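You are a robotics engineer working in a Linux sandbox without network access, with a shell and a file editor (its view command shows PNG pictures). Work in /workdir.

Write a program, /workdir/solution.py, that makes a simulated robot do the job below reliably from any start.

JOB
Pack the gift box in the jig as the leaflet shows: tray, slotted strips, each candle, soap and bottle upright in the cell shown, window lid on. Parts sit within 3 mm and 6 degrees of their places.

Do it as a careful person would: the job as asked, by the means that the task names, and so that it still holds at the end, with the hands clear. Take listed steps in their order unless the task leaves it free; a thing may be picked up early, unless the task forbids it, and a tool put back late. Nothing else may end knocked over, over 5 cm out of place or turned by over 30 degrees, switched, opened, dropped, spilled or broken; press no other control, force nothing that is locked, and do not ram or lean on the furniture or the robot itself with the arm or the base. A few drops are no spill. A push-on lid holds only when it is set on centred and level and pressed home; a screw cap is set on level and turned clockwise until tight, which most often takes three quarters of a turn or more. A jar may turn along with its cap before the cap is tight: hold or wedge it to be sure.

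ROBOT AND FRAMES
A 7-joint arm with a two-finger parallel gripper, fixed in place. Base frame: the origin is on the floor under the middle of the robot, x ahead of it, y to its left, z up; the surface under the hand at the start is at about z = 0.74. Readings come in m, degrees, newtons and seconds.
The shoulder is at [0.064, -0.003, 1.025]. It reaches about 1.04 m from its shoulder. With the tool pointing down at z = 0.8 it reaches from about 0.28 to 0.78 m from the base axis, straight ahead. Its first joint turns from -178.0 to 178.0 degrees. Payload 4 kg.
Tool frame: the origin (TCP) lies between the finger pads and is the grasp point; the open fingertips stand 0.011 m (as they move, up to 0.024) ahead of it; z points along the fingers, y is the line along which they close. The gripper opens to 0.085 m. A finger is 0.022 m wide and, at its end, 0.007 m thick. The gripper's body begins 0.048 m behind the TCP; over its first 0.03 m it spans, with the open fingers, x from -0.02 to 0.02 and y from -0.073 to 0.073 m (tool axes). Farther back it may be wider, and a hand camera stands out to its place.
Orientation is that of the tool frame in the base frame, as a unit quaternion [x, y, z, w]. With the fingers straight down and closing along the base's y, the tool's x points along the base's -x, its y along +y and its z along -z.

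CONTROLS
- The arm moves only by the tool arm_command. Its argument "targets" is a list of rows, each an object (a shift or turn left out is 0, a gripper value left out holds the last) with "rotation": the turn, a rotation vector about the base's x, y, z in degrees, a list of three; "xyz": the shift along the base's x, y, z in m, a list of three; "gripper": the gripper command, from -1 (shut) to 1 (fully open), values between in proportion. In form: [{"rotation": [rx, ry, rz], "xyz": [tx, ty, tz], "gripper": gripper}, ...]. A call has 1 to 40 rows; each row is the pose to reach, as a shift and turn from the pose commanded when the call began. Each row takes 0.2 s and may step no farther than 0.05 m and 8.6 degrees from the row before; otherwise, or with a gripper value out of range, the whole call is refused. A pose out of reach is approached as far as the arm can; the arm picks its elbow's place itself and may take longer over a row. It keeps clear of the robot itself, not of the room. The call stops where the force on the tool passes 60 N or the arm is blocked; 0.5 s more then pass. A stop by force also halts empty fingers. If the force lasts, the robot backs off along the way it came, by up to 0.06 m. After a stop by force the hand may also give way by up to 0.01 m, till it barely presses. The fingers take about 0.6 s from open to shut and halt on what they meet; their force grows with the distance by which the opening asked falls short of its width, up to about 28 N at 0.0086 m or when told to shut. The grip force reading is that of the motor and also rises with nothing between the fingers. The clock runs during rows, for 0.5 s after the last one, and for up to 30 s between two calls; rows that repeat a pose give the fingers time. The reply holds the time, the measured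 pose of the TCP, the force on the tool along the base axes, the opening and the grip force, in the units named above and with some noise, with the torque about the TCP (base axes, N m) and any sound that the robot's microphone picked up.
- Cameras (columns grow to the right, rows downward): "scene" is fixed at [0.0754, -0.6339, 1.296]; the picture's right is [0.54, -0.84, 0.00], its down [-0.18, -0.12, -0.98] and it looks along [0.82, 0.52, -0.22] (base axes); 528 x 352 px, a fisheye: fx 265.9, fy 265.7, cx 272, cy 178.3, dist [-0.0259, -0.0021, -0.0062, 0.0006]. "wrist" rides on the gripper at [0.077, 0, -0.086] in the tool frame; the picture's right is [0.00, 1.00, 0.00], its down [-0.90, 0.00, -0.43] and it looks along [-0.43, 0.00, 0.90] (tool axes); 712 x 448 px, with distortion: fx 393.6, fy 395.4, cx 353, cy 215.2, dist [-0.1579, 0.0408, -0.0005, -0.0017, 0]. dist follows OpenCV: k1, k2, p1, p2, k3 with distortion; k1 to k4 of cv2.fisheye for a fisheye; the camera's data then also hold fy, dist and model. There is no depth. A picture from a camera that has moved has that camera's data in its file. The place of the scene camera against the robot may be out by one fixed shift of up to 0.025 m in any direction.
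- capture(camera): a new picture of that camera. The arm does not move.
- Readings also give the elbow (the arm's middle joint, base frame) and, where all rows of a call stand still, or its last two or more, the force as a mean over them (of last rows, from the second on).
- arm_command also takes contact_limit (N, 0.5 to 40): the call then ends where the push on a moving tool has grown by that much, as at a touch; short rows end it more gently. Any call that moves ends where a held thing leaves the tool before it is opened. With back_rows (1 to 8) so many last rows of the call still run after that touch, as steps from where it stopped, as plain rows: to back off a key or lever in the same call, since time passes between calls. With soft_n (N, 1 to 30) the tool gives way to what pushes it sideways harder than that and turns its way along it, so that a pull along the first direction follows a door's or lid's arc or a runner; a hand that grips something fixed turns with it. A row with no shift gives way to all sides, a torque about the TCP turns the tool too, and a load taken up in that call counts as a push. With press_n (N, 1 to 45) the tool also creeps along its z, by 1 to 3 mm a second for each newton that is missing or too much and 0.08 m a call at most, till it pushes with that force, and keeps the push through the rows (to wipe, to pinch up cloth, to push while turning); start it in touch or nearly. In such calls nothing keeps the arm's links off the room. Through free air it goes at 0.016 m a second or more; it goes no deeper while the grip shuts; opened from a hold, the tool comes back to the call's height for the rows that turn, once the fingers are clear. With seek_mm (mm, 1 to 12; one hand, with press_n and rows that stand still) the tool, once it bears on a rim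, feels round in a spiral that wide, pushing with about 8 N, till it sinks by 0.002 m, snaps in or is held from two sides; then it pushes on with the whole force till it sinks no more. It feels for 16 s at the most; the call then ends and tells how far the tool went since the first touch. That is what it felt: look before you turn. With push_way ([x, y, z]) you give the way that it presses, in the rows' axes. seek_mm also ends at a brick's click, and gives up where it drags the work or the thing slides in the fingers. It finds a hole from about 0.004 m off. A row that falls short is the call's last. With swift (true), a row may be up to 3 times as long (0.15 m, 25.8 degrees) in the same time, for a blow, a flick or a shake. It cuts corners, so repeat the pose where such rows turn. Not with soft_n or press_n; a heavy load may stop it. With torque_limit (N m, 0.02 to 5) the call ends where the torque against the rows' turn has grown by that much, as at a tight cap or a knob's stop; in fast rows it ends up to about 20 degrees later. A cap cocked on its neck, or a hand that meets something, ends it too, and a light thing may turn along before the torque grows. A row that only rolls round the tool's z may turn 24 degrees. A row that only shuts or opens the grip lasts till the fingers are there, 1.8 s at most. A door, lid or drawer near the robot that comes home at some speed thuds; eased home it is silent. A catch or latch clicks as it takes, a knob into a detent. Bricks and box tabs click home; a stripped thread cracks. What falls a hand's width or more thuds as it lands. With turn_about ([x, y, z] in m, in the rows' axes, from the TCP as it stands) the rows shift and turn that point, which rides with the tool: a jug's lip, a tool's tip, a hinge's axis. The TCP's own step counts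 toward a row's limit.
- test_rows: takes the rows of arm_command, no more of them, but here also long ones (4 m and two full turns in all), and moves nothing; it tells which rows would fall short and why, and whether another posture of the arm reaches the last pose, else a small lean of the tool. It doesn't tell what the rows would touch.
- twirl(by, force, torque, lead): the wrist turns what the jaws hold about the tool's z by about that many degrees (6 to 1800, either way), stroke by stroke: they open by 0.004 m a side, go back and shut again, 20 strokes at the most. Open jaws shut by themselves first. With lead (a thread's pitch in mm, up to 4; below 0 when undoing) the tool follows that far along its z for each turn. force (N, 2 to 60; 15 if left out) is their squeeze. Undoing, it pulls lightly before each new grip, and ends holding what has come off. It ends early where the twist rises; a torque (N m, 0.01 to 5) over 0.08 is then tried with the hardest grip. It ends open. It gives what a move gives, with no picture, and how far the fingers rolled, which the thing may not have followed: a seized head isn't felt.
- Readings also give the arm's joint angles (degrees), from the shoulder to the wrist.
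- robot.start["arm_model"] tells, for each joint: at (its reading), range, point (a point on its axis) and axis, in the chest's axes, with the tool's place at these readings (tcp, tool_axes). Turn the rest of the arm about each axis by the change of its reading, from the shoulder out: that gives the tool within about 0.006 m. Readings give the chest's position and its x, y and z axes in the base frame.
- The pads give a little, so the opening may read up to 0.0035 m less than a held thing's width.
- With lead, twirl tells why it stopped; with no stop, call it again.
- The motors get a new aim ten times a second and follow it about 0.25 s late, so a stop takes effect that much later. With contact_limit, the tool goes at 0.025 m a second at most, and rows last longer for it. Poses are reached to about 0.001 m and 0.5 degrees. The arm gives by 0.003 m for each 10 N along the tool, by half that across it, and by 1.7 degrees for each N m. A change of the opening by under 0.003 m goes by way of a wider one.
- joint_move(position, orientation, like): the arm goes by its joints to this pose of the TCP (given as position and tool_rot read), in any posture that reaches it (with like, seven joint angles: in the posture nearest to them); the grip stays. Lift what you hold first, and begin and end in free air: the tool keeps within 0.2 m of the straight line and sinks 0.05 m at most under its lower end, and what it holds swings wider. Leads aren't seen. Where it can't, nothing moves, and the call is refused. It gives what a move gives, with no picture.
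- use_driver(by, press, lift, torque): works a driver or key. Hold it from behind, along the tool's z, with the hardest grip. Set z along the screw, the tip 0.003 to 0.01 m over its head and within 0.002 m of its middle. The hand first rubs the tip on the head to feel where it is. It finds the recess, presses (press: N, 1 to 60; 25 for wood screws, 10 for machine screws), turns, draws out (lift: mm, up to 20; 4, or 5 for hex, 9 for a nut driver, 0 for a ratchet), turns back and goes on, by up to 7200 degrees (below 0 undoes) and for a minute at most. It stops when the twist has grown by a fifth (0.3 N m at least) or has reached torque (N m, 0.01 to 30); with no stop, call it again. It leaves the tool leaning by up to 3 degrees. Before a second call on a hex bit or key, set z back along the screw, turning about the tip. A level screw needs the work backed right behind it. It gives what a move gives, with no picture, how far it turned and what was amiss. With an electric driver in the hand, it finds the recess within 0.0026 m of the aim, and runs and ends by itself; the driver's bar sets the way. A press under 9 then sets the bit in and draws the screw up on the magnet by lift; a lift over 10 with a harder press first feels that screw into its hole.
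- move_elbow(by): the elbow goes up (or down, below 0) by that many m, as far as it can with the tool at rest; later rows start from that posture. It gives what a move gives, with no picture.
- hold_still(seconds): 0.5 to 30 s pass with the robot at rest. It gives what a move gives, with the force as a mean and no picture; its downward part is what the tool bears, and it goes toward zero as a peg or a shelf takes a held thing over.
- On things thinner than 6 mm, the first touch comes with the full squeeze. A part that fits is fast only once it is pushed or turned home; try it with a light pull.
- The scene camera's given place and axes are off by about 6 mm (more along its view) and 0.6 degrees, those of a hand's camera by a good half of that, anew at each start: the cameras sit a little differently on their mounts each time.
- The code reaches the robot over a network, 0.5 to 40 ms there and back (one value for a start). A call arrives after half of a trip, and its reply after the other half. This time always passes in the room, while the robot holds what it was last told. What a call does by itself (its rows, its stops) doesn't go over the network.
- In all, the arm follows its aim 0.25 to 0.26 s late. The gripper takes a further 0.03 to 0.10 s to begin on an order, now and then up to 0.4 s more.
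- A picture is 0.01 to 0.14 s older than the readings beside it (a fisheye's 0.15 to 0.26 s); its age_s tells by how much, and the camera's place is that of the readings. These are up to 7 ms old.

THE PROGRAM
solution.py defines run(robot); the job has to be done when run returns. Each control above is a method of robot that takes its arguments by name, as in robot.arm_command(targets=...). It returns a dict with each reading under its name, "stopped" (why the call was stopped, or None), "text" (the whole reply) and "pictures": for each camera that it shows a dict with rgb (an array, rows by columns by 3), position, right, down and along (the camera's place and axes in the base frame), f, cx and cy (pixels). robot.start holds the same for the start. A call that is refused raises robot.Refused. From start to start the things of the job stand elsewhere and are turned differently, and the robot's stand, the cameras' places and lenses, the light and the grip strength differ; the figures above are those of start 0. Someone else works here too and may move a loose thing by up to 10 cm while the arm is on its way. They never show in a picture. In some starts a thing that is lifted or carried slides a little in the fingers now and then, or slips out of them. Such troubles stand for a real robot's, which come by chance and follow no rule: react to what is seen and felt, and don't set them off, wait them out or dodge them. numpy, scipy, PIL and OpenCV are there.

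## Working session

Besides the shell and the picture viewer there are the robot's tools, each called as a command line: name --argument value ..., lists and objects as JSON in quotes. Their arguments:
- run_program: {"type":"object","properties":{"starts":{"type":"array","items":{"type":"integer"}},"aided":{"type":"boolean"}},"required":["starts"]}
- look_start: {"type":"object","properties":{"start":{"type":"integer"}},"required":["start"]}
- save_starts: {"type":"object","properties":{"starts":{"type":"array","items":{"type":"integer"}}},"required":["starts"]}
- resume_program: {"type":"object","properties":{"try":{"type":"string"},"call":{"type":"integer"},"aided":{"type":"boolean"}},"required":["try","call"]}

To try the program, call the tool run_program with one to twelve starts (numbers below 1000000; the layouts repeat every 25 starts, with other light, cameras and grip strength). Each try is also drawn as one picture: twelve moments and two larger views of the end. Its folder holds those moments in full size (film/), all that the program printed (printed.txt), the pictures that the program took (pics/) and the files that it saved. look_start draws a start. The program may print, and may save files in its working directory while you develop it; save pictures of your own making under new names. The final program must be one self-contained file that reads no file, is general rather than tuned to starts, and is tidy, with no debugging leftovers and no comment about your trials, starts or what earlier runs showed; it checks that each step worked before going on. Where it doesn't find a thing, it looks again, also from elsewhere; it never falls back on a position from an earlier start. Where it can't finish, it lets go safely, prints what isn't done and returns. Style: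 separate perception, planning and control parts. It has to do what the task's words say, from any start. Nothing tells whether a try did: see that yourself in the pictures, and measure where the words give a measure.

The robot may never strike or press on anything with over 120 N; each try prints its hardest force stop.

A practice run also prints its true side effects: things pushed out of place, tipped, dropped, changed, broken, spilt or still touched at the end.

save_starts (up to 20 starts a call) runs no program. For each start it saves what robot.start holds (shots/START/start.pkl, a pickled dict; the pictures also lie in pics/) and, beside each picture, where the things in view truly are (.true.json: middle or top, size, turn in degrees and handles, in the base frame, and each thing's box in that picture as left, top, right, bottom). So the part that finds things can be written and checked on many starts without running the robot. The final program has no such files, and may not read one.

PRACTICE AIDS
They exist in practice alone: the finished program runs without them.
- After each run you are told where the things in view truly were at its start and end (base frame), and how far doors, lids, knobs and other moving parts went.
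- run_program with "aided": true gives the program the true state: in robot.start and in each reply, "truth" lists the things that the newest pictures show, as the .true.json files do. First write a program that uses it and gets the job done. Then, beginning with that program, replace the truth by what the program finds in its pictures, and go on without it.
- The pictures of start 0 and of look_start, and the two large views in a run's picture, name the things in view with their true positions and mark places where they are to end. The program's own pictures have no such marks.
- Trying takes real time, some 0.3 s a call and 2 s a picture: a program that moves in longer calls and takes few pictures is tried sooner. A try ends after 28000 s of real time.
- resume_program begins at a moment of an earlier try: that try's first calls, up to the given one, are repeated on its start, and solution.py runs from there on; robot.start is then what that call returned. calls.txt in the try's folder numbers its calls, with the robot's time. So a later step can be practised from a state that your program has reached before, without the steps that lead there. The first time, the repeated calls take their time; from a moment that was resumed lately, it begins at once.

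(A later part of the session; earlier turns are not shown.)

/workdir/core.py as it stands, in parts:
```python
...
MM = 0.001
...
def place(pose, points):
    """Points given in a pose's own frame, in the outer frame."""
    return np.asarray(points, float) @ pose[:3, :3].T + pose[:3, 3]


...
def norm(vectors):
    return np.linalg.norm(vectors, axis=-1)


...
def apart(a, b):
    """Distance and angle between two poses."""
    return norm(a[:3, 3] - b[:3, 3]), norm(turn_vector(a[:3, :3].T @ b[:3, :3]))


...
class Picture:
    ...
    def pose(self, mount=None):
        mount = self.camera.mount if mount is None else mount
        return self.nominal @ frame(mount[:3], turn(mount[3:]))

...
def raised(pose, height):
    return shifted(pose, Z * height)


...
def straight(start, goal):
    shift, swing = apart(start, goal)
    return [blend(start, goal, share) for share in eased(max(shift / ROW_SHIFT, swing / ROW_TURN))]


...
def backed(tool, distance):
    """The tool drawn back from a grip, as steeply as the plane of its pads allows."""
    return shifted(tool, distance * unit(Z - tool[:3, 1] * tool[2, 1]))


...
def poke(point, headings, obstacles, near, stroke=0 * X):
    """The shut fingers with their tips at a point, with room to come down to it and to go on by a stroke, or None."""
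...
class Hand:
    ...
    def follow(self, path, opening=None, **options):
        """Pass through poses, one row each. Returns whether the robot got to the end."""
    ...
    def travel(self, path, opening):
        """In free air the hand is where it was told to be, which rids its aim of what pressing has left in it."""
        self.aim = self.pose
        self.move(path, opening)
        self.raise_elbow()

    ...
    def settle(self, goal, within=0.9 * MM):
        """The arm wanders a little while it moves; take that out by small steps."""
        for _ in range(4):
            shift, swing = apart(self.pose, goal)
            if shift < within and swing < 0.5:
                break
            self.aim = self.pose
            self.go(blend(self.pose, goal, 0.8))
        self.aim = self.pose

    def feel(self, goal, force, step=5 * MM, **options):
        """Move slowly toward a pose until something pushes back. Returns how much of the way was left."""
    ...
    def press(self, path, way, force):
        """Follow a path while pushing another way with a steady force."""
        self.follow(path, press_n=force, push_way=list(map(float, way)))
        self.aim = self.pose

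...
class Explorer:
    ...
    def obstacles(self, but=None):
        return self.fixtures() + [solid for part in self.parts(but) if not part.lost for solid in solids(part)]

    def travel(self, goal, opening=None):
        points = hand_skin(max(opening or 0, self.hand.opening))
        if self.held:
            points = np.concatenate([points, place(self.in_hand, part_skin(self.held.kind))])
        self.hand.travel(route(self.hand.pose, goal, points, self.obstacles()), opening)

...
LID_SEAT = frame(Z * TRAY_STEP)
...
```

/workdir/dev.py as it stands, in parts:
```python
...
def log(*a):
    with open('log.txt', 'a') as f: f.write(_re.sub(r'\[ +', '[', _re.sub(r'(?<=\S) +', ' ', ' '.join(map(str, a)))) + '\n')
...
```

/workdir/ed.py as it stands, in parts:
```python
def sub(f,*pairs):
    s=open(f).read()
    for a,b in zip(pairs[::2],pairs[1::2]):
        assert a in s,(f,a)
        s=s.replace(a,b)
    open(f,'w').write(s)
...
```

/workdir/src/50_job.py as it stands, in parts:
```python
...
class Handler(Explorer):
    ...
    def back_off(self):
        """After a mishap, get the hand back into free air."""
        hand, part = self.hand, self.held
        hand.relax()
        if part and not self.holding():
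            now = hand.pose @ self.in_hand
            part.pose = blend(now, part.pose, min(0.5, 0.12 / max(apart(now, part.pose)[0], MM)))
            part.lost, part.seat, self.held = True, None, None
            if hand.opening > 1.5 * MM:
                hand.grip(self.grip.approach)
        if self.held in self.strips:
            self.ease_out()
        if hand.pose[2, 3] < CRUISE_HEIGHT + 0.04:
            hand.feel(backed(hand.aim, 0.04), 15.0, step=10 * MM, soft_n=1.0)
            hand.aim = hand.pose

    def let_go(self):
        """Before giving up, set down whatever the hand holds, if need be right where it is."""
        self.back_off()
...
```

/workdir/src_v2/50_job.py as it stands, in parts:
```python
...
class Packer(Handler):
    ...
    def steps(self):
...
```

```bash
cd /workdir && grep -h -o "\['[^]]*sound[^]]*\]\|\['[^]]*hear[^]]*\]" runs/062_start*/log.txt | sort | uniq -c; cat > exp/lidpress.py <<'E'
def go(job):
    h=job.hand; job.lid.pose=job.tray.pose@LID_SEAT
    for sx,sy in ((1,1),(1,-1),(-1,-1),(-1,1),(0,0)):
        pt=place(job.tray.pose,(sx*0.100,sy*0.079,0.072)) if sx else place(job.jig,(0.136,0.10,0.001))
        tool=poke(pt,range(0,360,45),job.obstacles(),h.aim)
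        if tool is None: continue
        job.travel(raised(tool,0.03),0.0); h.go(raised(tool,0.008)); h.settle(raised(tool,0.008))
        z=[]
        for f in (2.0,10.0,25.0,2.0):
            h.press([h.aim]*(25 if not z else 12),-Z,f); z.append((round((h.pose[2,3]-tool[2,3]+MM)*1000,1),round(h.force[2],1)))
        log('HEIGHT above nominal',sx,sy,z)
        h.go(raised(h.aim,0.03))
E
python3 res.py 62 136 end exp/lidpress.py
```

```text
try 062_start136 call 416
```

resume_program --try "062_start136" --call 416

```text
start 136: the program ran to its end; ended at 703 s after 39 calls; force stops 0; side effects: none; picture: runs/064_start136/film.png
truly, at the start (base frame, m): kraft tray middle [0.692, -0.156, 0.766], turned 77.0 degrees; long strip middle [0.502, 0.558, 0.762], turned -90.0 degrees; long strip middle [0.535, 0.558, 0.762], turned -90.0 degrees; short strip middle [0.403, 0.558, 0.762], turned -90.0 degrees; short strip middle [0.436, 0.558, 0.762], turned -90.0 degrees; short strip middle [0.469, 0.558, 0.762], turned -90.0 degrees; green candle middle [0.364, 0.006, 0.769], turned 165.0 degrees; oil bottle middle [0.537, 0.026, 0.776], turned -154.0 degrees; pink soap middle [0.532, -0.122, 0.773], turned -90.0 degrees; green candle middle [0.468, -0.06, 0.772], turned -161.0 degrees; oil bottle middle [0.387, 0.141, 0.77], turned -162.0 degrees; pink soap middle [0.694, 0.051, 0.773], turned -146.0 degrees; green candle middle [0.381, -0.13, 0.772], turned -78.0 degrees; oil bottle middle [0.391, -0.261, 0.77], turned -99.0 degrees; pink soap middle [0.42, 0.264, 0.767], turned 122.0 degrees; green candle middle [0.456, 0.002, 0.772], turned 10.0 degrees
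truly, at the end (base frame, m): kraft tray middle [0.58, 0.238, 0.774], turned 90.0 degrees; long strip middle [0.554, 0.239, 0.776], turned -90.0 degrees; long strip middle [0.607, 0.239, 0.776], turned -90.0 degrees; short strip middle [0.58, 0.186, 0.776], turned 180.0 degrees; oil bottle middle [0.58, 0.319, 0.788], turned -124.0 degrees; pink soap middle [0.527, 0.212, 0.785], turned -90.0 degrees; green candle middle [0.633, 0.266, 0.784], turned -86.0 degrees; oil bottle middle [0.633, 0.211, 0.788], turned -162.0 degrees; pink soap middle [0.632, 0.16, 0.785], turned -129.0 degrees; green candle middle [0.579, 0.213, 0.784], turned 11.0 degrees; pink soap middle [0.579, 0.264, 0.785], turned 92.0 degrees; oil bottle middle [0.579, 0.16, 0.788], turned -140.0 degrees; window lid middle [0.581, 0.239, 0.807], turned 90.0 degrees; packing jig middle [0.579, 0.238, 0.753], turned -90.0 degrees; favour board middle [0.568, -0.087, 0.743], turned -90.0 degrees; gift box leaflet middle [0.9, 0.265, 0.873], turned -95.0 degrees
```

```bash
cd /workdir && grep 'HEIGHT\|TROUBLE\|sound\|Error' runs/064_start136/log.txt | sed 's/np.float64//g' | cut -c1-200
```

```text
HEIGHT above nominal 1 1 [((-2.3), (1.2)), ((-3.7), (9.9)), ((-5.1), (24.5)), ((-2.6), (2.8))]
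HEIGHT above nominal 1 -1 [((-2.9), (2.0)), ((-3.4), (10.1)), ((-4.4), (25.2)), ((-2.9), (2.0))]
HEIGHT above nominal -1 -1 [((-2.3), (3.1)), ((-2.6), (9.1)), ((-3.1), (24.6)), ((-2.3), (2.8))]
HEIGHT above nominal -1 1 [((-4.1), (2.9)), ((-4.5), (9.6)), ((-5.1), (25.1)), ((-4.1), (2.5))]
HEIGHT above nominal 0 0 [((-0.3), (2.3)), ((-0.4), (10.5)), ((-0.4), (25.5)), ((-0.3), (1.4))]
```

```bash
cd /workdir && cat > t41.py <<'E'
from ed import *
sub(C,'''        """The arm wanders a little while it moves; take that out by small steps."""
        for _ in range(4):
            shift, swing = apart(self.pose, goal)
            if shift < within and swing < 0.5:
''','''        """The arm wanders a little while it moves; take that out by small steps, unless something resists."""
        limit = norm(self.force) + 3.0
        for _ in range(4):
            shift, swing = apart(self.pose, goal)
            if (shift < within and swing < 0.5) or norm(self.force) > limit:
''')
sub(J,'''        """After a mishap, get the hand back into free air."""
''','''        """After a mishap, get the hand back into free air. A lid that has caught may hang askew, and goes higher."""
''','''            hand.feel(backed(hand.aim, 0.04), 15.0, step=10 * MM, soft_n=1.0)
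            hand.aim = hand.pose
''','''            hand.feel(backed(hand.aim, 0.04), 15.0, step=10 * MM, soft_n=1.0)
            hand.aim = hand.pose
        if self.held and self.held is self.lid:
            hand.follow(straight(hand.aim, raised(hand.aim, 0.04)))
''')
E
python3 t41.py; grep -n -A18 'def back_off' src/50_job.py; grep -h 'lid>lower_onto>feel ' runs/062_start13[126]/log.txt | cut -c1-100
```

```text
441:    def back_off(self):
442-        """After a mishap, get the hand back into free air. A lid that has caught may hang askew, and goes higher."""
443-        hand, part = self.hand, self.held
444-        hand.relax()
445-        if part and not self.holding():
446-            now = hand.pose @ self.in_hand
447-            part.pose = blend(now, part.pose, min(0.5, 0.12 / max(apart(now, part.pose)[0], MM)))
448-            part.lost, part.seat, self.held = True, None, None
449-            if hand.opening > 1.5 * MM:
450-                hand.grip(self.grip.approach)
451-        if self.held in self.strips:
452-            self.ease_out()
453-        if hand.pose[2, 3] < CRUISE_HEIGHT + 0.04:
454-            hand.feel(backed(hand.aim, 0.04), 15.0, step=10 * MM, soft_n=1.0)
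455-            hand.aim = hand.pose
456-        if self.held and self.held is self.lid:
457-            hand.follow(straight(hand.aim, raised(hand.aim, 0.04)))
458-
459-    def let_go(self):
#421 t658 pack_lid>lower_onto>feel n3 e[0.4 -0.7 0.2] 0.5 p[-6.9 1.9 112.1] F[-0.3 0.6 0.9] M[-0.05 
#422 t659 pack_lid>lower_onto>feel n4 e[6.4 -0.2 -9.5] 0.5 p[-6.6 1.4 103.5] F[-0.1 0.8 -0.2] M[-0.0
#430 t627 pack_lid>lower_onto>feel n3 e[0.8 -0.4 1.8] 0.1 p[-0.5 0.3 108.7] F[-0.4 -0.3 0.9] M[0.02 
#431 t629 pack_lid>lower_onto>feel n4 e[0.2 -0.1 -6.3] 0.2 p[-0. 0.6 96.8] F[-0. 0.3 -0.4] M[-0.02 0
#409 t602 pack_lid>lower_onto>feel n3 e[4.9 0. -7.9] 0.3 p[4.5 1.5 120.7] F[-0.6 -0.3 -0.4] M[0.01 0
#412 t606 pack_lid>lower_onto>feel n4 e[3.6 -0.1 -5.9] 0.2 p[6.1 1.9 98.3] F[1.1 -0.3 -0.7] M[0.11 0
```

```bash
cd /workdir && grep -n "def back_off" -A40 src/50_job.py && cat build.py && ls
```

```text
441:    def back_off(self):
442-        """After a mishap, get the hand back into free air. A lid that has caught may hang askew, and goes higher."""
443-        hand, part = self.hand, self.held
444-        hand.relax()
445-        if part and not self.holding():
446-            now = hand.pose @ self.in_hand
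447-            part.pose = blend(now, part.pose, min(0.5, 0.12 / max(apart(now, part.pose)[0], MM)))
448-            part.lost, part.seat, self.held = True, None, None
449-            if hand.opening > 1.5 * MM:
450-                hand.grip(self.grip.approach)
451-        if self.held in self.strips:
452-            self.ease_out()
453-        if hand.pose[2, 3] < CRUISE_HEIGHT + 0.04:
454-            hand.feel(backed(hand.aim, 0.04), 15.0, step=10 * MM, soft_n=1.0)
455-            hand.aim = hand.pose
456-        if self.held and self.held is self.lid:
457-            hand.follow(straight(hand.aim, raised(hand.aim, 0.04)))
458-
459-    def let_go(self):
460-        """Before giving up, set down whatever the hand holds, if need be right where it is."""
461-        self.back_off()
462-        if not self.held:
463-            return
464-        try:
465-            self.put_down(self.places_for(self.held))
466-        except Trouble:
467-            if self.held:
468-                self.hand.feel(raised(self.hand.aim, TABLE_HEIGHT - self.hand.aim[2, 3]), 3.0, step=10 * MM)
469-                self.release()
470-
471-
472-# ======================================================================================
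473-# The job: the steps of the leaflet
474-# ======================================================================================
475-
476-STRIP_SEATS = ([("long", frame((0, y * CELL, TRAY_FLOOR))) for y in (0.5, -0.5)]
477-               + [("short", flat((x * CELL, 0, TRAY_FLOOR), 90)) for x in (-1, 0, 1)])
478-CELL_SEATS = {cell: frame(cell_centre(*cell) + Z * TRAY_FLOOR) for cell in product(range(3), range(4))}
479-LID_SEAT = frame(Z * TRAY_STEP)
480-SETBACKS = 10
481-
import glob,sys
def core(): return ''.join(open(f).read() for f in sorted(glob.glob('/workdir/src/[0-9]*.py'))).rstrip()+'\n'
def write():
    import os
    t=f'/workdir/core{os.getpid()}.tmp'; open(t,'w').write(core()); os.replace(t,'/workdir/core.py')
if __name__=='__main__':
    s=core(); open('/workdir/core.py','w').write(s)
    if len(sys.argv)>1:
        open('/workdir/solution.py','w').write(s+''.join('\n\n'+open(f).read() for f in sys.argv[1:] if f!='final'))
a.log
base0.py
build.py
cfg.py
core.py
data.py
dev.py
dv.py
e.py
ed.py
exp
fault.py
fitjig.py
geo.py
kin.py
ld.py
lg.sh
mock.log
mock.py
mock2.py
mock_a.log
mock_b.log
mont.py
pics
pl.py
res.py
runs
settle_stats.py
shots
sol_first.py
solution.py
src
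src_v1
src_v2
src_v3
src_v4
src_v5
src_v6
start0
t.py
t1.py
t10.py
t11.py
t12.py
t13.py
t14.py
t15.py
t16.py
t17.py
t18.py
t19.py
t2.py
t20.py
t21.py
t22.py
t23.py
t24.py
t25.py
t26.py
t27.py
t28.py
t29.py
t3.py
t30.py
t31.py
t32.py
t33.py
t34.py
t35.py
t36.py
t37.py
t38.py
t39.py
t4.py
t40.py
t41.py
t5.py
t6.py
t7.py
t8.py
t9.py
tg.py
tr.py
tr.sh
tt.py
v
x5.npy
```

```bash
cd /workdir && cat src/40_control.py
```

```text
# ======================================================================================
# Control
# ======================================================================================

class Hand:
    """Moves the arm and the gripper, and keeps the latest readings."""

    def __init__(self, robot):
        self.robot, self.camera = robot, Camera()
        self._read(robot.start)
        self.aim, self.squeezing, self.touched = self.pose, False, False
        self.tool_in_camera = inverse(frame(LENS, self.pose[:3, :3].T @ camera_pose(robot.start["pictures"]["wrist"])[:3, :3]))

    def _read(self, reply):
        self.pose = frame(reply["position"], Rotation.from_quat(reply["tool_rot"]).as_matrix())
        self.opening, self.force, self.moment = reply["gripper_width"], np.array(reply["wrist_force"]), np.array(reply["moment"])
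        self.joints, self.stopped = np.array(reply["joint angles"]), reply["stopped"]

    def _call(self, control, **arguments):
        try:
            reply = getattr(self.robot, control)(**arguments)
        except self.robot.Refused as refusal:
            raise Trouble(f"the robot refused: {refusal}") from refusal
        if "position" in reply:
            self._read(reply)
        return reply

    def look(self):
        data = self._call("capture", camera="wrist")["pictures"]["wrist"]
        self.pose = camera_pose(data) @ self.tool_in_camera
        return Picture(data, self.camera, self.pose, self.opening)

    def follow(self, path, opening=None, **options):
        """Pass through poses, one row each. Returns whether the robot got to the end."""
        self.squeezing = self.squeezing if opening is None else opening == 0
        while path:
            rows = []
            for pose in path[:40]:
                swing = turn_vector(pose[:3, :3] @ self.aim[:3, :3].T)
                if norm(swing) > 165:
                    break
                rows.append({"xyz": (pose[:3, 3] - self.aim[:3, 3]).tolist(), "rotation": swing.tolist()})
                if opening is not None:
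                    rows[-1]["gripper"] = float(np.clip(2 * opening / WIDE_OPEN - 1, -1, 1))
            fell_short = "out of reach" in self._call("arm_command", targets=rows, **options)["text"]
            last, path = path[len(rows) - 1], path[len(rows):]
            miss = apart(self.pose, last)[0]
            self.aim = self.pose if self.stopped or fell_short or miss > 20 * MM else last
            if self.stopped or miss > 8 * MM:
                return False
        return True

    def move(self, path, opening=None):
        if not self.follow(path, opening):
            raise Trouble(f"a move ended early ({self.stopped})")

    def travel(self, path, opening):
        """In free air the hand is where it was told to be, which rids its aim of what pressing has left in it."""
        self.aim = self.pose
        self.move(path, opening)
        self.raise_elbow()

    def raise_elbow(self):
        """From move to move the elbow drifts sideways, until a joint would meet its stop."""
        if abs(self.joints[2]) > 22:
            self._call("move_elbow", by=0.3)
        self.aim = self.pose

    def go(self, goal, opening=None):
        self.move(straight(self.aim, goal), opening)

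    def settle(self, goal, within=0.9 * MM):
        """The arm wanders a little while it moves; take that out by small steps, unless something resists."""
        limit = norm(self.force) + 3.0
        for _ in range(4):
            shift, swing = apart(self.pose, goal)
            if (shift < within and swing < 0.5) or norm(self.force) > limit:
                break
            self.aim = self.pose
            self.go(blend(self.pose, goal, 0.8))
        self.aim = self.pose

    def feel(self, goal, force, step=5 * MM, **options):
        """Move slowly toward a pose until something pushes back. Returns how much of the way was left."""
        shift, swing = apart(self.aim, goal)
        way, count = unit(goal[:3, 3] - self.aim[:3, 3]), int(np.ceil(max(shift / step, swing / 1.5, 1)))
        path = [blend(self.aim, goal, (k + 1) / count) for k in range(count)]
        self.touched = not self.follow(path, contact_limit=force, **options)
        left = (goal[:3, 3] - self.pose[:3, 3]) @ way
        if left > 3 * MM:
            self.relax()
        return left

    def relax(self):
        """Stop straining toward an aim that was not reached."""
        if apart(self.pose, self.aim)[0] > 2 * MM:
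            self.follow(straight(self.aim, self.pose))
        self.aim = self.pose

    def press(self, path, way, force):
        """Follow a path while pushing another way with a steady force."""
        self.follow(path, press_n=force, push_way=list(map(float, way)))
        self.aim = self.pose

    def bearing_point(self, height):
        """Where, at a given height, the thing that the hand presses down is borne."""
        lever = np.cross(self.force, self.moment) / max(self.force @ self.force, 1.0)
        return self.pose[:3, 3] + lever + self.force * (height - self.pose[2, 3] - lever[2]) / max(self.force[2], 1.0)

    def load(self):
        """The weight that hangs on the hand."""
        return -self._call("hold_still", seconds=3.0)["mean force"][2]

    def grip(self, opening):
        self.follow([self.aim], opening)

    def swing_to(self, tool):
        """Go to a pose by the joints, with the elbow up."""
        self._call("joint_move", position=tool[:3, 3].tolist(), like=posture(tool)[0].tolist(),
                   orientation=Rotation.from_matrix(tool[:3, :3]).as_quat().tolist())
        self.aim = self.pose
```

```bash
cd /workdir && cat src/50_job.py | sed -n 1,470p
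```

```text
# ======================================================================================
# The job: looking round
# ======================================================================================

BENCH_VIEWS = [(0.04, -0.07), (0.14, 0.12), (0.38, 0.10), (0.36, -0.07)]
SEARCH_SPOTS = list(product((-0.42, -0.2, 0.02, 0.24, 0.46), (-0.13, 0.09)))
ROUND_VIEWS = [{"spin": 80, "pitch": 12}, {"spin": 0, "pitch": -30}, {"spin": -80, "pitch": 12}]


class Explorer:
    """Moves about without touching anything, and keeps what is known about the bench."""

    def __init__(self, robot):
        self.hand = Hand(robot)
        self.bench = self.jig = self.pad = self.plan = self.layout = self.tray = self.tray_home = self.lid = None
        self.strips, self.goods = [], []
        self.held = self.in_hand = None
        self.jig_in_tray = frame()

    def parts(self, but=None):
        return [part for part in [self.tray, self.lid] + self.strips + self.goods if part not in (None, but, self.held)]

    def fixtures(self):
        return furniture(self.bench, self.jig, self.pad, self.plan)

    def obstacles(self, but=None):
        return self.fixtures() + [solid for part in self.parts(but) if not part.lost for solid in solids(part)]

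    def travel(self, goal, opening=None):
        points = hand_skin(max(opening or 0, self.hand.opening))
        if self.held:
            points = np.concatenate([points, place(self.in_hand, part_skin(self.held.kind))])
        self.hand.travel(route(self.hand.pose, goal, points, self.obstacles()), opening)

    def view(self, target, distance, **way):
        self.travel(viewpoint(target, distance, self.obstacles(), **way), None if self.held else WIDE_OPEN)
        return self.hand.look()

    def view_bench(self, x, y, distance, **way):
        return self.view(place(self.bench, (x, y, 0)), distance, **way)

    def view_round(self, target, distance):
        """Pictures of a place from up to three sides, beginning with the nearest."""
        pictures = []
        for way in ROUND_VIEWS[::1 if polar(self.hand.aim)[3] > 0 else -1]:
            try:
                pictures.append(self.view(target, distance, **way))
            except OutOfReach:
                continue
        return pictures

    def locate_jig(self):
        """Find the jig, and calibrate the camera on it from afar and from close by."""
        for azimuth in (30, 0, 60, 15, 45):
            self.hand.swing_to(from_polar((azimuth, 0.58, 1.15, 0, -25, 0)))
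            self.hand.camera = Camera()
            pictures = [self.hand.look()]
            self.bench = find_jig(pictures)
            if self.bench is None:
                continue
            pictures += self.view_round(self.bench[:3, 3], 0.36)
            pictures += self.view_round(place(self.bench, (-0.07, -0.045, 0)), 0.20)
            fit = calibrate_on_jig(self.bench, pictures)
            if fit.support > 0.5:
                self.bench = self.jig = fit.pose
                return
        raise Trouble("the jig was not found")

    def read_leaflet(self):
        for x, distance, spin in ((0.11, 0.29, -80), (0.06, 0.30, -50), (0.16, 0.27, -100), (0.1, 0.36, 0)):
            pictures = [self.view(place(self.bench, (x, 0.23, 0.025)), distance, spin=spin, pitch=-15, lean=30)]
            self.plan = find_plan(pictures, self.bench)
            self.layout = None if self.plan is None else read_plan(pictures, self.plan)
            if self.layout:
                return
        raise Trouble("the leaflet could not be read")

    def locate_rack_and_lid(self):
        for shift in (0.0, 0.05, -0.05):
            pictures = [self.view_bench(-0.33, y + shift, distance) for y, distance in ((0.17, 0.45), (-0.06, 0.33))]
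            rack, lid = find_rack(pictures, self.bench), find_lid(pictures, place(self.bench, (-0.33, 0.15, 0)), 0.25)
            if rack and lid:
                self.strips, self.lid = [Part(kind, pose) for kind, pose in zip(RACK, rack)], Part("lid", lid.pose)
                self.pad = level(rack[2], TABLE_HEIGHT + PAD_THICKNESS)
                return
        raise Trouble("the strips or the lid were not found")

    def locate_tray_and_goods(self):
        pictures = []
        for shift in (0.0, 0.06, -0.06):
            pictures += [self.view_bench(x + shift, y - shift / 2, 0.44) for x, y in BENCH_VIEWS]
            tray = find_tray(pictures, place(self.bench, (0.3, 0.1, 0)), 0.3)
            self.goods = find_goods(pictures, place(self.bench, (0.18, -0.02, 0)), 0.45)
            if tray and len(self.goods) >= len(self.layout):
                break
        if not tray:
            raise Trouble("the tray was not found")
        self.tray, self.tray_home = Part("tray", tray.pose), tray.pose

    def spot(self, part):
        """Look for a part from where the hand is. Returns whether it is still about where it was."""
        fresh, part.fresh = part.fresh, False
        before, pose = part.pose, None if fresh and tilt(part.pose) > 10 else refit(part, [self.hand.look()])
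        if pose is None:
            part.lost = not fresh
            return fresh
        part.pose = nearest_likeness(Part(part.kind, pose), before)
        shift, swing = apart(part.pose, before)
        return shift < 12 * MM and swing < 15

    def seek(self, part):
        """Look for a lost part, first about where it was and then all over the bench, and confirm it from close by."""
        known = [other for other in self.parts(part) if not other.lost] + [Part("jig", self.jig)]
        last = np.array([*part.middle[:2], TABLE_HEIGHT + 0.03])
        spots = sorted((place(self.bench, (x, y, 0.015)) for x, y in SEARCH_SPOTS), key=lambda spot: norm(spot - last))
        for centre in [last] + spots:
            for distance in (0.39, 0.28):
                pictures = self.view_round(centre, distance)
                pose = find_part(part, pictures, centre, known, self.fixtures()) if len(pictures) > 1 else None
                if pose is None:
                    break
                centre = Part(part.kind, pose).middle
            else:
                part.pose, part.lost, part.fresh = pose, False, True
                return
        raise Trouble(f"the {part.name} was not found")

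    def measure_jig(self):
        """Find the jig again, since it is not fixed to the bench. Returns a picture of it."""
        picture = self.view(self.jig[:3, 3], 0.28, spin=polar(self.hand.aim)[3])
        pose = refit_jig(self.jig, [picture])
        if pose is None:
            pose = find_jig(self.view_round(self.jig[:3, 3], 0.45))
            if pose is None:
                raise Trouble("the jig was not seen")
            self.jig = pose
            picture = self.view(self.jig[:3, 3], 0.28)
            pose = refit_jig(self.jig, [picture])
        self.jig = self.jig if pose is None else pose
        return picture

    def in_jig(self, pose):
        return norm(local(self.jig, pose[:3, 3])[:2]) < 4.5 * MM and pose[2, 3] < self.jig[2, 3] + 6 * MM and tilt(pose) < 2

    def measure_tray(self):
        """Measure the jig and the tray in it."""
        picture = self.measure_jig()
        pose = refit(Part("tray", self.jig), [picture])
        if pose is None or not self.in_jig(pose):
            self.tray.lost, self.tray.seat = True, None
            raise Trouble("the tray does not sit in the jig")
        self.move_tray(level(pose, self.jig[2, 3]))
        self.jig_in_tray = inverse(self.tray.pose) @ self.jig

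    def track_tray(self, *pictures):
        """Correct the tray's pose from pictures taken close above it. Returns whether it was seen."""
        covers = [good for good in self.goods if good.seat is not None and good is not self.held]
        if self.held in self.goods:
            covers.append(Part(self.held.kind, self.hand.pose @ self.in_hand))
        pose = refit_rim(self.tray.pose, pictures, [strip for strip in self.strips if strip.seat is not None], covers)
        if pose is not None:
            self.move_tray(pose)
        return pose is not None

    def move_tray(self, pose):
        self.tray.pose = pose
        for part in self.parts():
            if part.seat is not None:
                part.pose = pose @ part.seat


# ======================================================================================
# The job: taking things and putting them down
# ======================================================================================

DIP, DIP_GAP = 10 * MM, {"long": 8 * MM, "short": 6 * MM}
GROOVE_TAPS, ROCKING = np.array([4, 0, -1, 1, -2, 2, 0, -3, 3, -1, 1, -4, 4]) * MM, 1.6 * MM
CIRCLE = np.array([turn(Z * angle) @ X for angle in range(0, 360, 45)])


class Handler(Explorer):
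    """Takes parts, carries them and fits them in."""

    def __init__(self, robot):
        super().__init__(robot)
        self.grip = None

    def holding(self):
        return self.hand.squeezing and 0.55 * self.grip.width < self.hand.opening < self.grip.approach - 3 * MM

    def carrying(self, pose):
        """The pose of the tool that brings the held part to a pose."""
        return pose @ inverse(self.in_hand)

    def places_for(self, part):
        if part is self.tray:
            return [self.tray_home]
        places = resting_places(part.kind, self.pad, self.tray.pose, self.lid.pose)
        return free_places(part.kind, places, self.obstacles(but=part))

    def fetch(self, part, goal, aside=False):
        """Take a part so that it can go to its goal; if need be, or if asked, put it `aside` first."""
        for _ in range(6):
            if part.lost:
                self.seek(part)
            obstacles = self.obstacles(but=part) + part.snags
            choice = Choice() if aside else choose_grip(part, goal, obstacles, self.hand.aim)
            detour = choice.grip is None
            if detour:
                choice = choose_detour(part, goal, self.places_for(part), obstacles, self.hand.aim)
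            if choice.grip is None or len(part.snags) > 2:
                self.shove(part)
                raise Trouble(f"the {part.name} could not be grasped where it was")
            part.pose = choice.pose
            self.travel(hovering(part.pose @ choice.grip.lift @ choice.grip.tool), choice.grip.approach)
            if self.spot(part):
                self.take(part, choice.grip)
                if detour:
                    self.put_down([choice.goal])
                if aside or not detour:
                    return
        raise Trouble(f"the {part.name} could not be taken")

    def take(self, part, grip):
        """From above a part, close the fingers on it."""
        hand, tool = self.hand, part.pose @ grip.lift @ grip.tool
        tips = [(0, side * (grip.approach / 2 + 3 * MM), fingertip(grip.approach)) for side in (-1, 1)]
        part.snags += [Solid(tool @ frame(tip), box((6 * MM, 6 * MM), -6 * MM, 6 * MM)) for tip in tips]
        hand.go(backed(tool, RUN_IN), grip.approach)
        if hand.feel(backed(tool, -grip.deeper), 4.0) > grip.deeper + 5 * MM:
            part.lost = part.seat is None
            raise Trouble(f"the fingers met something on their way to the {part.name}")
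        if hand.touched and grip.deeper:
            hand.go(backed(hand.pose, 2.5 * MM), grip.width + 6 * MM)
            hand.feel(backed(hand.aim, -7 * MM), 3.0, step=3.5 * MM)
        if hand.touched:
            hand.go(backed(hand.pose, fingertip(grip.width) - fingertip(hand.opening) + 0.3 * MM))
        else:
            hand.settle(backed(tool, -grip.deeper), 2.0 * MM)
        slip = local(tool, hand.pose[:3, 3]) * (1, 0, 1)
        hand.grip(0.0)
        self.held, self.in_hand, self.grip = part, shifted(inverse(grip.tool), -slip), grip
        if not self.holding():
            raise Trouble(f"the fingers missed the {part.name}")
        part.snags = []

    def shove(self, part):
        """Push a part out of a place where it cannot be grasped; a flat strip is dragged under the fingertips."""
        hand, part.lost, part.snags = self.hand, True, []
        tool, stroke = choose_shove(part, self.obstacles(but=part), hand.aim, self.bench[:3, 3])
        self.travel(raised(tool, HOVER), 0.0)
        hand.go(raised(tool, 0.025))
        hand.feel(raised(tool, -4 * MM), 2.5)
        if lies_flat(part):
            hand.press([shifted(hand.aim, stroke * share) for share in np.linspace(0, 1, 9)], -Z, 4.0)
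            hand.go(raised(hand.aim, 0.01))
        else:
            hand.go(raised(hand.pose, 0.8 * MM))
            hand.feel(shifted(hand.aim, stroke), 4.0)
            hand.go(shifted(hand.aim, -unit(stroke) * 3 * MM))

    def ease_out(self):
        """If the held strip is in the tray, rock it on its way out, and make sure that the light tray stays behind."""
        hand, strip, pose = self.hand, self.held, self.hand.pose @ self.in_hand
        body = local(self.tray.pose, place(pose, part_skin(strip.kind)))
        depth = TRAY_HEIGHT - body[outside(*body.T[:2], RIM_OUTER) < 0, 2].min(initial=1.0)
        if depth < 5 * MM:
            return
        along, rises = level(pose)[:3, 0], np.arange(0, depth + 6 * MM, MM)
        hand.move([shifted(hand.aim, Z * rise + along * ROCKING * np.sin(rise / MM)) for rise in rises])
        hand.go(raised(hand.aim, 0.03))
        if hand.load() > TRAY_WEIGHT * 0.7 and not self.track_tray(hand.look()):
            hand.feel(raised(hand.aim, -depth - 0.04), 3.0)
            self.release()
            strip.lost, self.tray.lost, self.tray.seat = True, True, None
            raise Trouble(f"the tray came up with the {strip.name}")

    def bring(self, goals, dip=0.0):
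        """Bring the held part over the easiest of some goals. Returns the likeness of that goal which it is to take."""
        if self.held in self.strips:
            self.ease_out()
        options = [easiest(Part(self.held.kind, goal), inverse(self.in_hand), self.grip.width, self.grip.release,
                           self.obstacles(), self.hand.aim, strict=False, dip=dip) for goal in goals]
        _, goal = min(options, key=lambda option: option[0], default=(np.inf, None))
        if goal is None:
            raise Trouble(f"the hand cannot bring the {self.held.name} to its place")
        self.travel(self.carrying(raised(goal, HOVER)))
        if not self.holding():
            raise Trouble(f"the {self.held.name} has slipped out of the fingers")
        return goal

    def carry(self, goal):
        """Bring the held part over its goal and see how it sits in the fingers. Returns that goal and the picture."""
        kind, hand = self.held.kind, self.hand
        goal, picture = self.bring([goal], DIP_ANGLE.get(kind, 0.0)), hand.look()
        self.in_hand = inverse(hand.pose) @ refit_held(Part(kind, hand.pose @ self.in_hand), picture)
        return goal, picture

    def carry_to_tray(self, seat):
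        """Bring the held part over a seat in the tray, which may have moved. Returns its goal."""
        goal, picture = self.carry(self.tray.pose @ seat)
        place_in_tray = inverse(self.tray.pose) @ goal
        if not self.track_tray(picture):
            self.measure_tray()
            goal, picture = self.carry(self.tray.pose @ seat)
            place_in_tray = inverse(self.tray.pose) @ goal
            self.track_tray(picture)
        return self.tray.pose @ place_in_tray

    def release(self):
        self.hand.grip(self.grip.release)
        self.held.pose, self.held = self.hand.pose @ self.in_hand, None
        self.hand.go(raised(self.hand.aim, HOVER))

    def square_strip(self, places):
        """Press the held strip onto a support, so that it sits squarely in the fingers."""
        hand, tool = self.hand, self.carrying(self.bring(places))
        hand.go(raised(tool, 0.035))
        hand.feel(raised(tool, -0.012), 10.0, soft_n=1.0)
        excess = hand.pose[2, 3] - tool[2, 3]
        hand.settle(raised(tool, excess + 0.5 * MM), 1.2 * MM)
        self.in_hand = inverse(hand.pose) @ raised(hand.pose @ self.in_hand, -excess)

    def put_down(self, places):
        """Put the held part down for a while."""
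        hand, part = self.hand, self.held
        part.seat = None
        if part.kind in STRIP_LENGTH:
            self.square_strip(places)
        else:
            tool = self.carrying(self.bring(places))
            hand.go(raised(tool, 0.035))
            hand.feel(raised(tool, -0.015), 3.0, step=7 * MM)
        self.release()
        part.lost, part.fresh = part in (self.tray, self.lid), lies_flat(part)

    def set_down(self, goal):
        """From just above it, stand the held part exactly at its goal."""
        hand, tool = self.hand, self.carrying(goal)
        if hand.feel(raised(tool, 4 * MM), 3.0, step=10 * MM) > 12 * MM:
            raise Trouble(f"the {self.held.name} met something on its way down")
        if hand.touched:
            tool = raised(tool, hand.pose[2, 3] - tool[2, 3])
        for _ in range(3):
            hand.settle(raised(tool, 3.5 * MM), 1.2 * MM)
            hand.feel(raised(tool, -6 * MM), 2.0, step=5 * MM)
            if norm(hand.pose[:2, 3] - tool[:2, 3]) < 1.2 * MM:
                break

    def nudge(self, part, goal):
        """Shift a part by a few millimetres."""
        choice = choose_grip(part, goal, self.obstacles(but=part) + part.snags, self.hand.aim)
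        if choice.grip is None:
            return
        goal, part.pose = goal @ inverse(nearest_likeness(part, goal)) @ choice.pose, choice.pose
        self.travel(hovering(part.pose @ choice.grip.tool), choice.grip.approach)
        self.take(part, choice.grip)
        self.set_down(goal)
        self.release()

    def lower_onto(self, goal, entry, force):
        """Lower the held tray or lid into a close fit that begins `entry` above its goal, and press it home.

        Where a side catches, the torque tells which one, and the part is slid off that edge.
        """
        hand, tool = self.hand, self.carrying(goal)
        half, sense = (LID_HALF, 1) if self.held is self.lid else (TRAY_HALF, -1)
        hand.go(raised(tool, entry + 5 * MM))
        hand.settle(raised(tool, entry + 5 * MM), 0.8 * MM)
        if hand.feel(raised(tool, entry - 8 * MM), 2.0, step=6 * MM) > 16 * MM:
            raise Trouble(f"something lies under the {self.held.name}")
        for _ in range(7):
            if hand.pose[2, 3] > tool[2, 3] + entry - 6 * MM:
                hand.press([hand.aim] * 4, -Z, 3.5)
            if hand.pose[2, 3] < tool[2, 3] + entry - 6 * MM:
                hand.feel(raised(hand.aim, tool[2, 3] - 8 * MM - hand.aim[2, 3]), force, step=6 * MM, soft_n=1.0)
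                if hand.pose[2, 3] < tool[2, 3] + 4 * MM:
                    return
                break
            share = local(goal, hand.bearing_point(goal[2, 3] + entry))[:2] / half
            step = goal[:3, :2] @ (sense * np.sign(share) * (np.abs(share) > 0.75 * np.abs(share).max())) * 0.6 * MM
            if norm((hand.pose[:3, 3] + 3 * step - tool[:3, 3])[:2]) > 6 * MM:
                break
            hand.press([shifted(hand.aim, k * step) for k in (1, 2, 3, 3)], -Z, 2.0)
        raise Trouble(f"the {self.held.name} does not go in")

    def slot_in(self, goal):
        """Dip one end of the held strip, keep it against the wall, lower the other end and push both home."""
        hand, kind, along, across = self.hand, self.held.kind, goal[:3, 0], goal[:3, 1]
        end, angle = X * STRIP_LENGTH[kind] / 2, DIP_ANGLE[kind]
        on_rim = shifted(goal, Z * (TRAY_HEIGHT - TRAY_FLOOR) - along * DIP_GAP[kind])
        tipped = swung(on_rim, place(on_rim, end), across * angle)
        above, dipped = (self.carrying(tipped @ frame(Z * height)) for height in (4 * MM, -DIP))
        hand.go(above)
        hand.settle(above)
        if hand.feel(dipped, 3.0, step=7 * MM) > 3 * MM:
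            raise Misfit("the strip's first end missed its place")
        self.meet_wall(along, across)
        against, rim = hand.aim, place(hand.aim @ self.in_hand, end + Z * DIP)
        hand.press([swung(against, rim, -across * angle * share) for share in np.linspace(0.1, 1.45, 10).clip(0, 1)], along, 1.6)
        if abs(hand.moment @ across) > 0.35:
            hand.go(shifted(against, -along * 4 * MM))
            raise Misfit("the strip's second end missed its place")
        hand.go(shifted(hand.aim, -along * 2.0 * MM))
        self.push_home(self.carrying(goal)[2, 3])

    def meet_wall(self, along, across):
        """Push the held strip's dipped end against the wall. A long one taps along it until it sinks into its groove."""
        hand, start, depths = self.hand, self.hand.aim, []
        for side in GROOVE_TAPS if self.held.kind == "long" else [0]:
            if side or depths:
                back = shifted(hand.aim, -along * 5 * MM) if depths else start
                aside = shifted(back, across * (side - (back[:3, 3] - start[:3, 3]) @ across))
                hand.move([back, aside])
            hand.press([hand.aim] * (14 if depths else 24), along, 1.6)
            depths.append((hand.pose[:3, 3] - start[:3, 3]) @ along)
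            if depths[-1] > DIP_GAP[self.held.kind] + 12 * MM:
                break
            if self.held.kind == "short" or depths[-1] > min(depths) + 2.3 * MM:
                return
        hand.go(shifted(hand.aim, -along * 5 * MM))
        raise Misfit("the strip's first end did not find its place on the wall")

    def push_home(self, height):
        """Push the held strip down, giving way sideways; where it catches on a slot's mouth, rub it round."""
        hand = self.hand
        for radius in (1.3 * MM, 2.2 * MM, 3 * MM, None):
            hand.feel(raised(hand.aim, height - hand.aim[2, 3] - 6 * MM), 10.0, soft_n=1.0)
            if not self.holding():
                raise Trouble("the strip slipped")
            if hand.pose[2, 3] < height + 5 * MM:
                return
            if radius:
                caught = hand.pose
                for quarter in np.split(CIRCLE * radius, 4):
                    hand.press([shifted(caught, offset + Z * (hand.aim[2, 3] - caught[2, 3])) for offset in quarter], -Z, 3.0)
                    if hand.pose[2, 3] < caught[2, 3] - 3 * MM:
                        break
        raise Misfit("the strip did not go down")

    def back_off(self):
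        """After a mishap, get the hand back into free air. A lid that has caught may hang askew, and goes higher."""
        hand, part = self.hand, self.held
        hand.relax()
        if part and not self.holding():
            now = hand.pose @ self.in_hand
            part.pose = blend(now, part.pose, min(0.5, 0.12 / max(apart(now, part.pose)[0], MM)))
            part.lost, part.seat, self.held = True, None, None
            if hand.opening > 1.5 * MM:
                hand.grip(self.grip.approach)
        if self.held in self.strips:
            self.ease_out()
        if hand.pose[2, 3] < CRUISE_HEIGHT + 0.04:
            hand.feel(backed(hand.aim, 0.04), 15.0, step=10 * MM, soft_n=1.0)
            hand.aim = hand.pose
        if self.held and self.held is self.lid:
            hand.follow(straight(hand.aim, raised(hand.aim, 0.04)))

    def let_go(self):
        """Before giving up, set down whatever the hand holds, if need be right where it is."""
        self.back_off()
        if not self.held:
            return
        try:
            self.put_down(self.places_for(self.held))
        except Trouble:
            if self.held:
                self.hand.feel(raised(self.hand.aim, TABLE_HEIGHT - self.hand.aim[2, 3]), 3.0, step=10 * MM)
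                self.release()
```

```bash
cd /workdir && cat src/50_job.py | sed -n '470,$p'
```

```text
# ======================================================================================
# The job: the steps of the leaflet
# ======================================================================================

STRIP_SEATS = ([("long", frame((0, y * CELL, TRAY_FLOOR))) for y in (0.5, -0.5)]
               + [("short", flat((x * CELL, 0, TRAY_FLOOR), 90)) for x in (-1, 0, 1)])
CELL_SEATS = {cell: frame(cell_centre(*cell) + Z * TRAY_FLOOR) for cell in product(range(3), range(4))}
LID_SEAT = frame(Z * TRAY_STEP)
SETBACKS = 10


def misplacement(pose, goal, half=(0.0, 0.0)):
    """How far the worst corner of a part lies beside its place."""
    corners = np.array(list(product((-half[0], half[0]), (-half[1], half[1]), [0.0])))
    return norm((place(pose, corners) - place(goal, corners))[:, :2]).max()


def occupant(parts, seat):
    return next((part for part in parts if part and part.seat is not None and np.allclose(part.seat, seat)), None)


class Packer(Handler):
    """Each step checks its result, and is taken up again whenever that result does not hold."""

    def __init__(self, robot):
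        super().__init__(robot)
        self.centred = self.checked = False

    def pending(self):
        """The name and the action of each step that is still to do, in their order."""
        steps = [("finding the jig", self.jig is not None, self.locate_jig),
                 ("reading the leaflet", self.layout, self.read_leaflet),
                 ("finding the strips and the lid", self.lid, self.locate_rack_and_lid),
                 ("finding the tray and the goods", self.tray, self.locate_tray_and_goods),
                 ("putting the tray into the jig", occupant([self.tray], frame()), self.pack_tray)]
        steps += [(f"setting in strip {index + 1}", occupant(self.strips, seat), partial(self.pack_strip, kind, seat))
                  for index, (kind, seat) in enumerate(STRIP_SEATS)]
        steps += [("centring the tray", self.centred, self.centre_tray)]
        steps += [(f"filling row {cell[0] + 1}, column {cell[1] + 1}", occupant(self.goods, seat), partial(self.pack_good, cell))
                  for cell, seat in CELL_SEATS.items()]
        steps += [("checking the goods", self.checked, self.check_goods),
                  ("putting the lid on", occupant([self.lid], LID_SEAT), self.pack_lid)]
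        return [(name, action) for name, done, action in steps if not done]

    def recover(self):
        """After a mishap: empty the hand, find what has gone astray, and clear the jig."""
        self.back_off()
        self.checked = False
        if self.held:
            self.put_down(self.places_for(self.held))
        if self.tray is None:
            return
        for part in self.parts():
            if part.lost and part in self.goods and sum(good.kind == part.kind for good in self.goods) > 4:
                self.goods.remove(part)
            elif part.lost:
                self.seek(part)
        if self.tray.seat is None:
            self.centred = False
            self.tray.seat = frame() if self.in_jig(self.tray.pose) else None
        for part, seat in ((self.lid, LID_SEAT), (self.tray, frame())):
            if part.seat is None and clearance(place(part.pose, part_skin(part.kind)), [room_above(self.jig)], 1.0) < 0:
                self.fetch(part, self.jig @ seat, aside=True)
        if self.tray.seat is not None:
            self.measure_tray()
            if all(good.seat is None for good in self.goods):
                self.press_strips()

    def pack_tray(self):
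        self.measure_jig()
        self.fetch(self.tray, self.jig)
        self.lower_onto(self.carry(self.jig)[0], BLOCK_HEIGHT, 5.0)
        self.release()
        self.measure_tray()
        self.tray.seat = frame()

    def pack_strip(self, kind, seat):
        strip = next(strip for strip in reversed(self.strips) if strip.kind == kind and strip.seat is None)
        self.fetch(strip, self.tray.pose @ seat)
        for tries_left in (2, 1, 0):
            try:
                self.slot_in(self.carry_to_tray(seat))
                break
            except Misfit:
                if not (tries_left and self.holding()):
                    raise
                self.back_off()
                self.square_strip([pose for pose in self.places_for(strip) if tilt(pose) < 45])
        strip.seat = seat
        self.release()

    def press_strips(self):
        """Press on the outer crossings, where one strip may have lifted another, and feel that they are down."""
        for long_seat, short_seat in ((STRIP_SEATS[a][1], STRIP_SEATS[b][1]) for a, b in ((0, 2), (1, 2), (1, 4), (0, 4))):
            under, over = occupant(self.strips, long_seat), occupant(self.strips, short_seat)
            above = place(self.tray.pose, (short_seat[0, 3], long_seat[1, 3], TRAY_HEIGHT + MM))
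            tool = poke(above, range(0, 360, 45), self.obstacles(), self.hand.aim) if under else None
            if tool is None:
                continue
            self.travel(raised(tool, 0.035), 0.0)
            self.hand.feel(raised(tool, -8 * MM), 10.0, step=8 * MM)
            if self.hand.pose[2, 3] > tool[2, 3] + 2 * MM:
                strip = over or under
                strip.lost, strip.seat = True, None
                raise Trouble(f"the {strip.name} stands proud")

    def centre_tray(self):
        """The tray has some play between the jig's blocks."""
        self.press_strips()
        for nudges_left in (2, 1, 0):
            self.measure_tray()
            if not nudges_left or misplacement(self.tray.pose, self.jig, TRAY_HALF - CELL / 2) < 1.5 * MM:
                break
            self.nudge(self.tray, self.jig)
        self.centred = True

    def choose_good(self, kind, goal):
        """A good that is lost or lies on the tray goes first, and otherwise the handiest."""
        def cost(good):
            if good.lost or outside(*local(self.tray.pose, good.middle)[:2], JIG_HALF) < 0:
                return -1
            return choose_grip(good, goal, self.obstacles(but=good), self.hand.aim).cost

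        if not any(good.kind == kind and good.seat is None for good in self.goods):
            self.goods.append(Part(kind, self.bench @ frame(X * 0.3), lost=True))
        return min((good for good in self.goods if good.kind == kind and good.seat is None), key=cost)

    def midway(self, seat):
        """The tray has some play, so a good is stood midway between its places as reckoned from the tray and from the jig."""
        return blend(seat, self.jig_in_tray @ seat, 0.5)

    def astray(self, good):
        return any(misplacement(good.pose, self.tray.pose @ seat) > 2 * MM for seat in (good.seat, self.jig_in_tray @ good.seat))

    def pack_good(self, cell):
        seat = CELL_SEATS[cell]
        good = self.choose_good(self.layout[cell], self.tray.pose @ seat)
        self.fetch(good, self.tray.pose @ seat)
        goal = self.carry_to_tray(self.midway(seat))
        if self.hand.feel(self.carrying(raised(goal, TRAY_HEIGHT + 6 * MM)), 3.0, step=10 * MM) > 5 * MM:
            raise Trouble(f"something lies in the {good.name}'s way")
        self.set_down(goal)
        good.seat = seat
        self.release()
        self.centre_good(good)

    def measure_goods(self, goods, *pictures):
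        """Correct the poses of packed goods from pictures. Returns those that were not seen standing in their cells."""
        self.track_tray(*pictures)
        poses = [refit_in_cell(Part(good.kind, self.tray.pose @ good.seat), pictures) for good in goods]
        for good, pose in zip(goods, poses):
            good.pose = good.pose if pose is None else pose
        return [good for good, pose in zip(goods, poses) if pose is None]

    def centre_good(self, good):
        """From above a packed good, measure it against its cell, and shift it until it stands in the middle."""
        for nudges_left in (2, 1, 0):
            if self.measure_goods([good], self.hand.look()) and self.measure_goods([good], *self.view_round(good.top, 0.22)):
                good.lost, good.seat = True, None
                raise Trouble(f"the {good.name} does not stand in its cell")
            if not (nudges_left and self.astray(good)):
                return
            self.nudge(good, self.tray.pose @ self.midway(good.seat))

    def check_goods(self):
        """Measure all goods at once from three sides, which is more exact, and shift those that need it."""
        goods = [occupant(self.goods, seat) for seat in CELL_SEATS.values()]
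        self.measure_tray()
        for nudges_left in (3, 2, 1, 0):
            unseen = self.measure_goods(goods, *self.view_round(self.tray.top, 0.27))
            strays = [good for good in goods if nudges_left and good not in unseen and self.astray(good)]
            for good in strays:
                self.nudge(good, self.tray.pose @ self.midway(good.seat))
            if not strays:
                break
        for good in unseen:
            self.travel(viewpoint(good.top, 0.18, self.obstacles(), pitch=0))
            self.centre_good(good)
        self.checked = True

    def pack_lid(self):
        self.fetch(self.lid, self.tray.pose @ LID_SEAT)
        goal, _ = self.carry(self.tray.pose @ LID_SEAT)
        self.lower_onto(goal, TRAY_HEIGHT - TRAY_STEP, 11.0)
        self.release()
        pose = refit_seated_lid(goal, [self.view(self.lid.top, 0.28, spin=polar(self.hand.aim)[3])])
        if pose is None or misplacement(pose, goal) > 4 * MM:
            self.lid.lost = True
            raise Trouble("the lid does not sit on the tray")
        self.lid.seat = LID_SEAT


def run(robot):
    packer, setbacks, upset = Packer(robot), Counter(), False
    while pending := packer.pending():
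        name, action = pending[0]
        try:
            packer.recover() if upset else action()
            upset = False
        except (Trouble, ValueError, IndexError, cv2.error) as trouble:  # an odd picture can upset a fit, too
            setbacks[name], upset = setbacks[name] + 1, True
            print(f"Setback while {name}: {trouble}.")
            if setbacks[name] > SETBACKS:
                with suppress(Trouble):
                    packer.let_go()
                print(f"Stopped. Not done: {'; '.join(name for name, _ in pending)}.")
                return
    print("The gift box is packed.")
```

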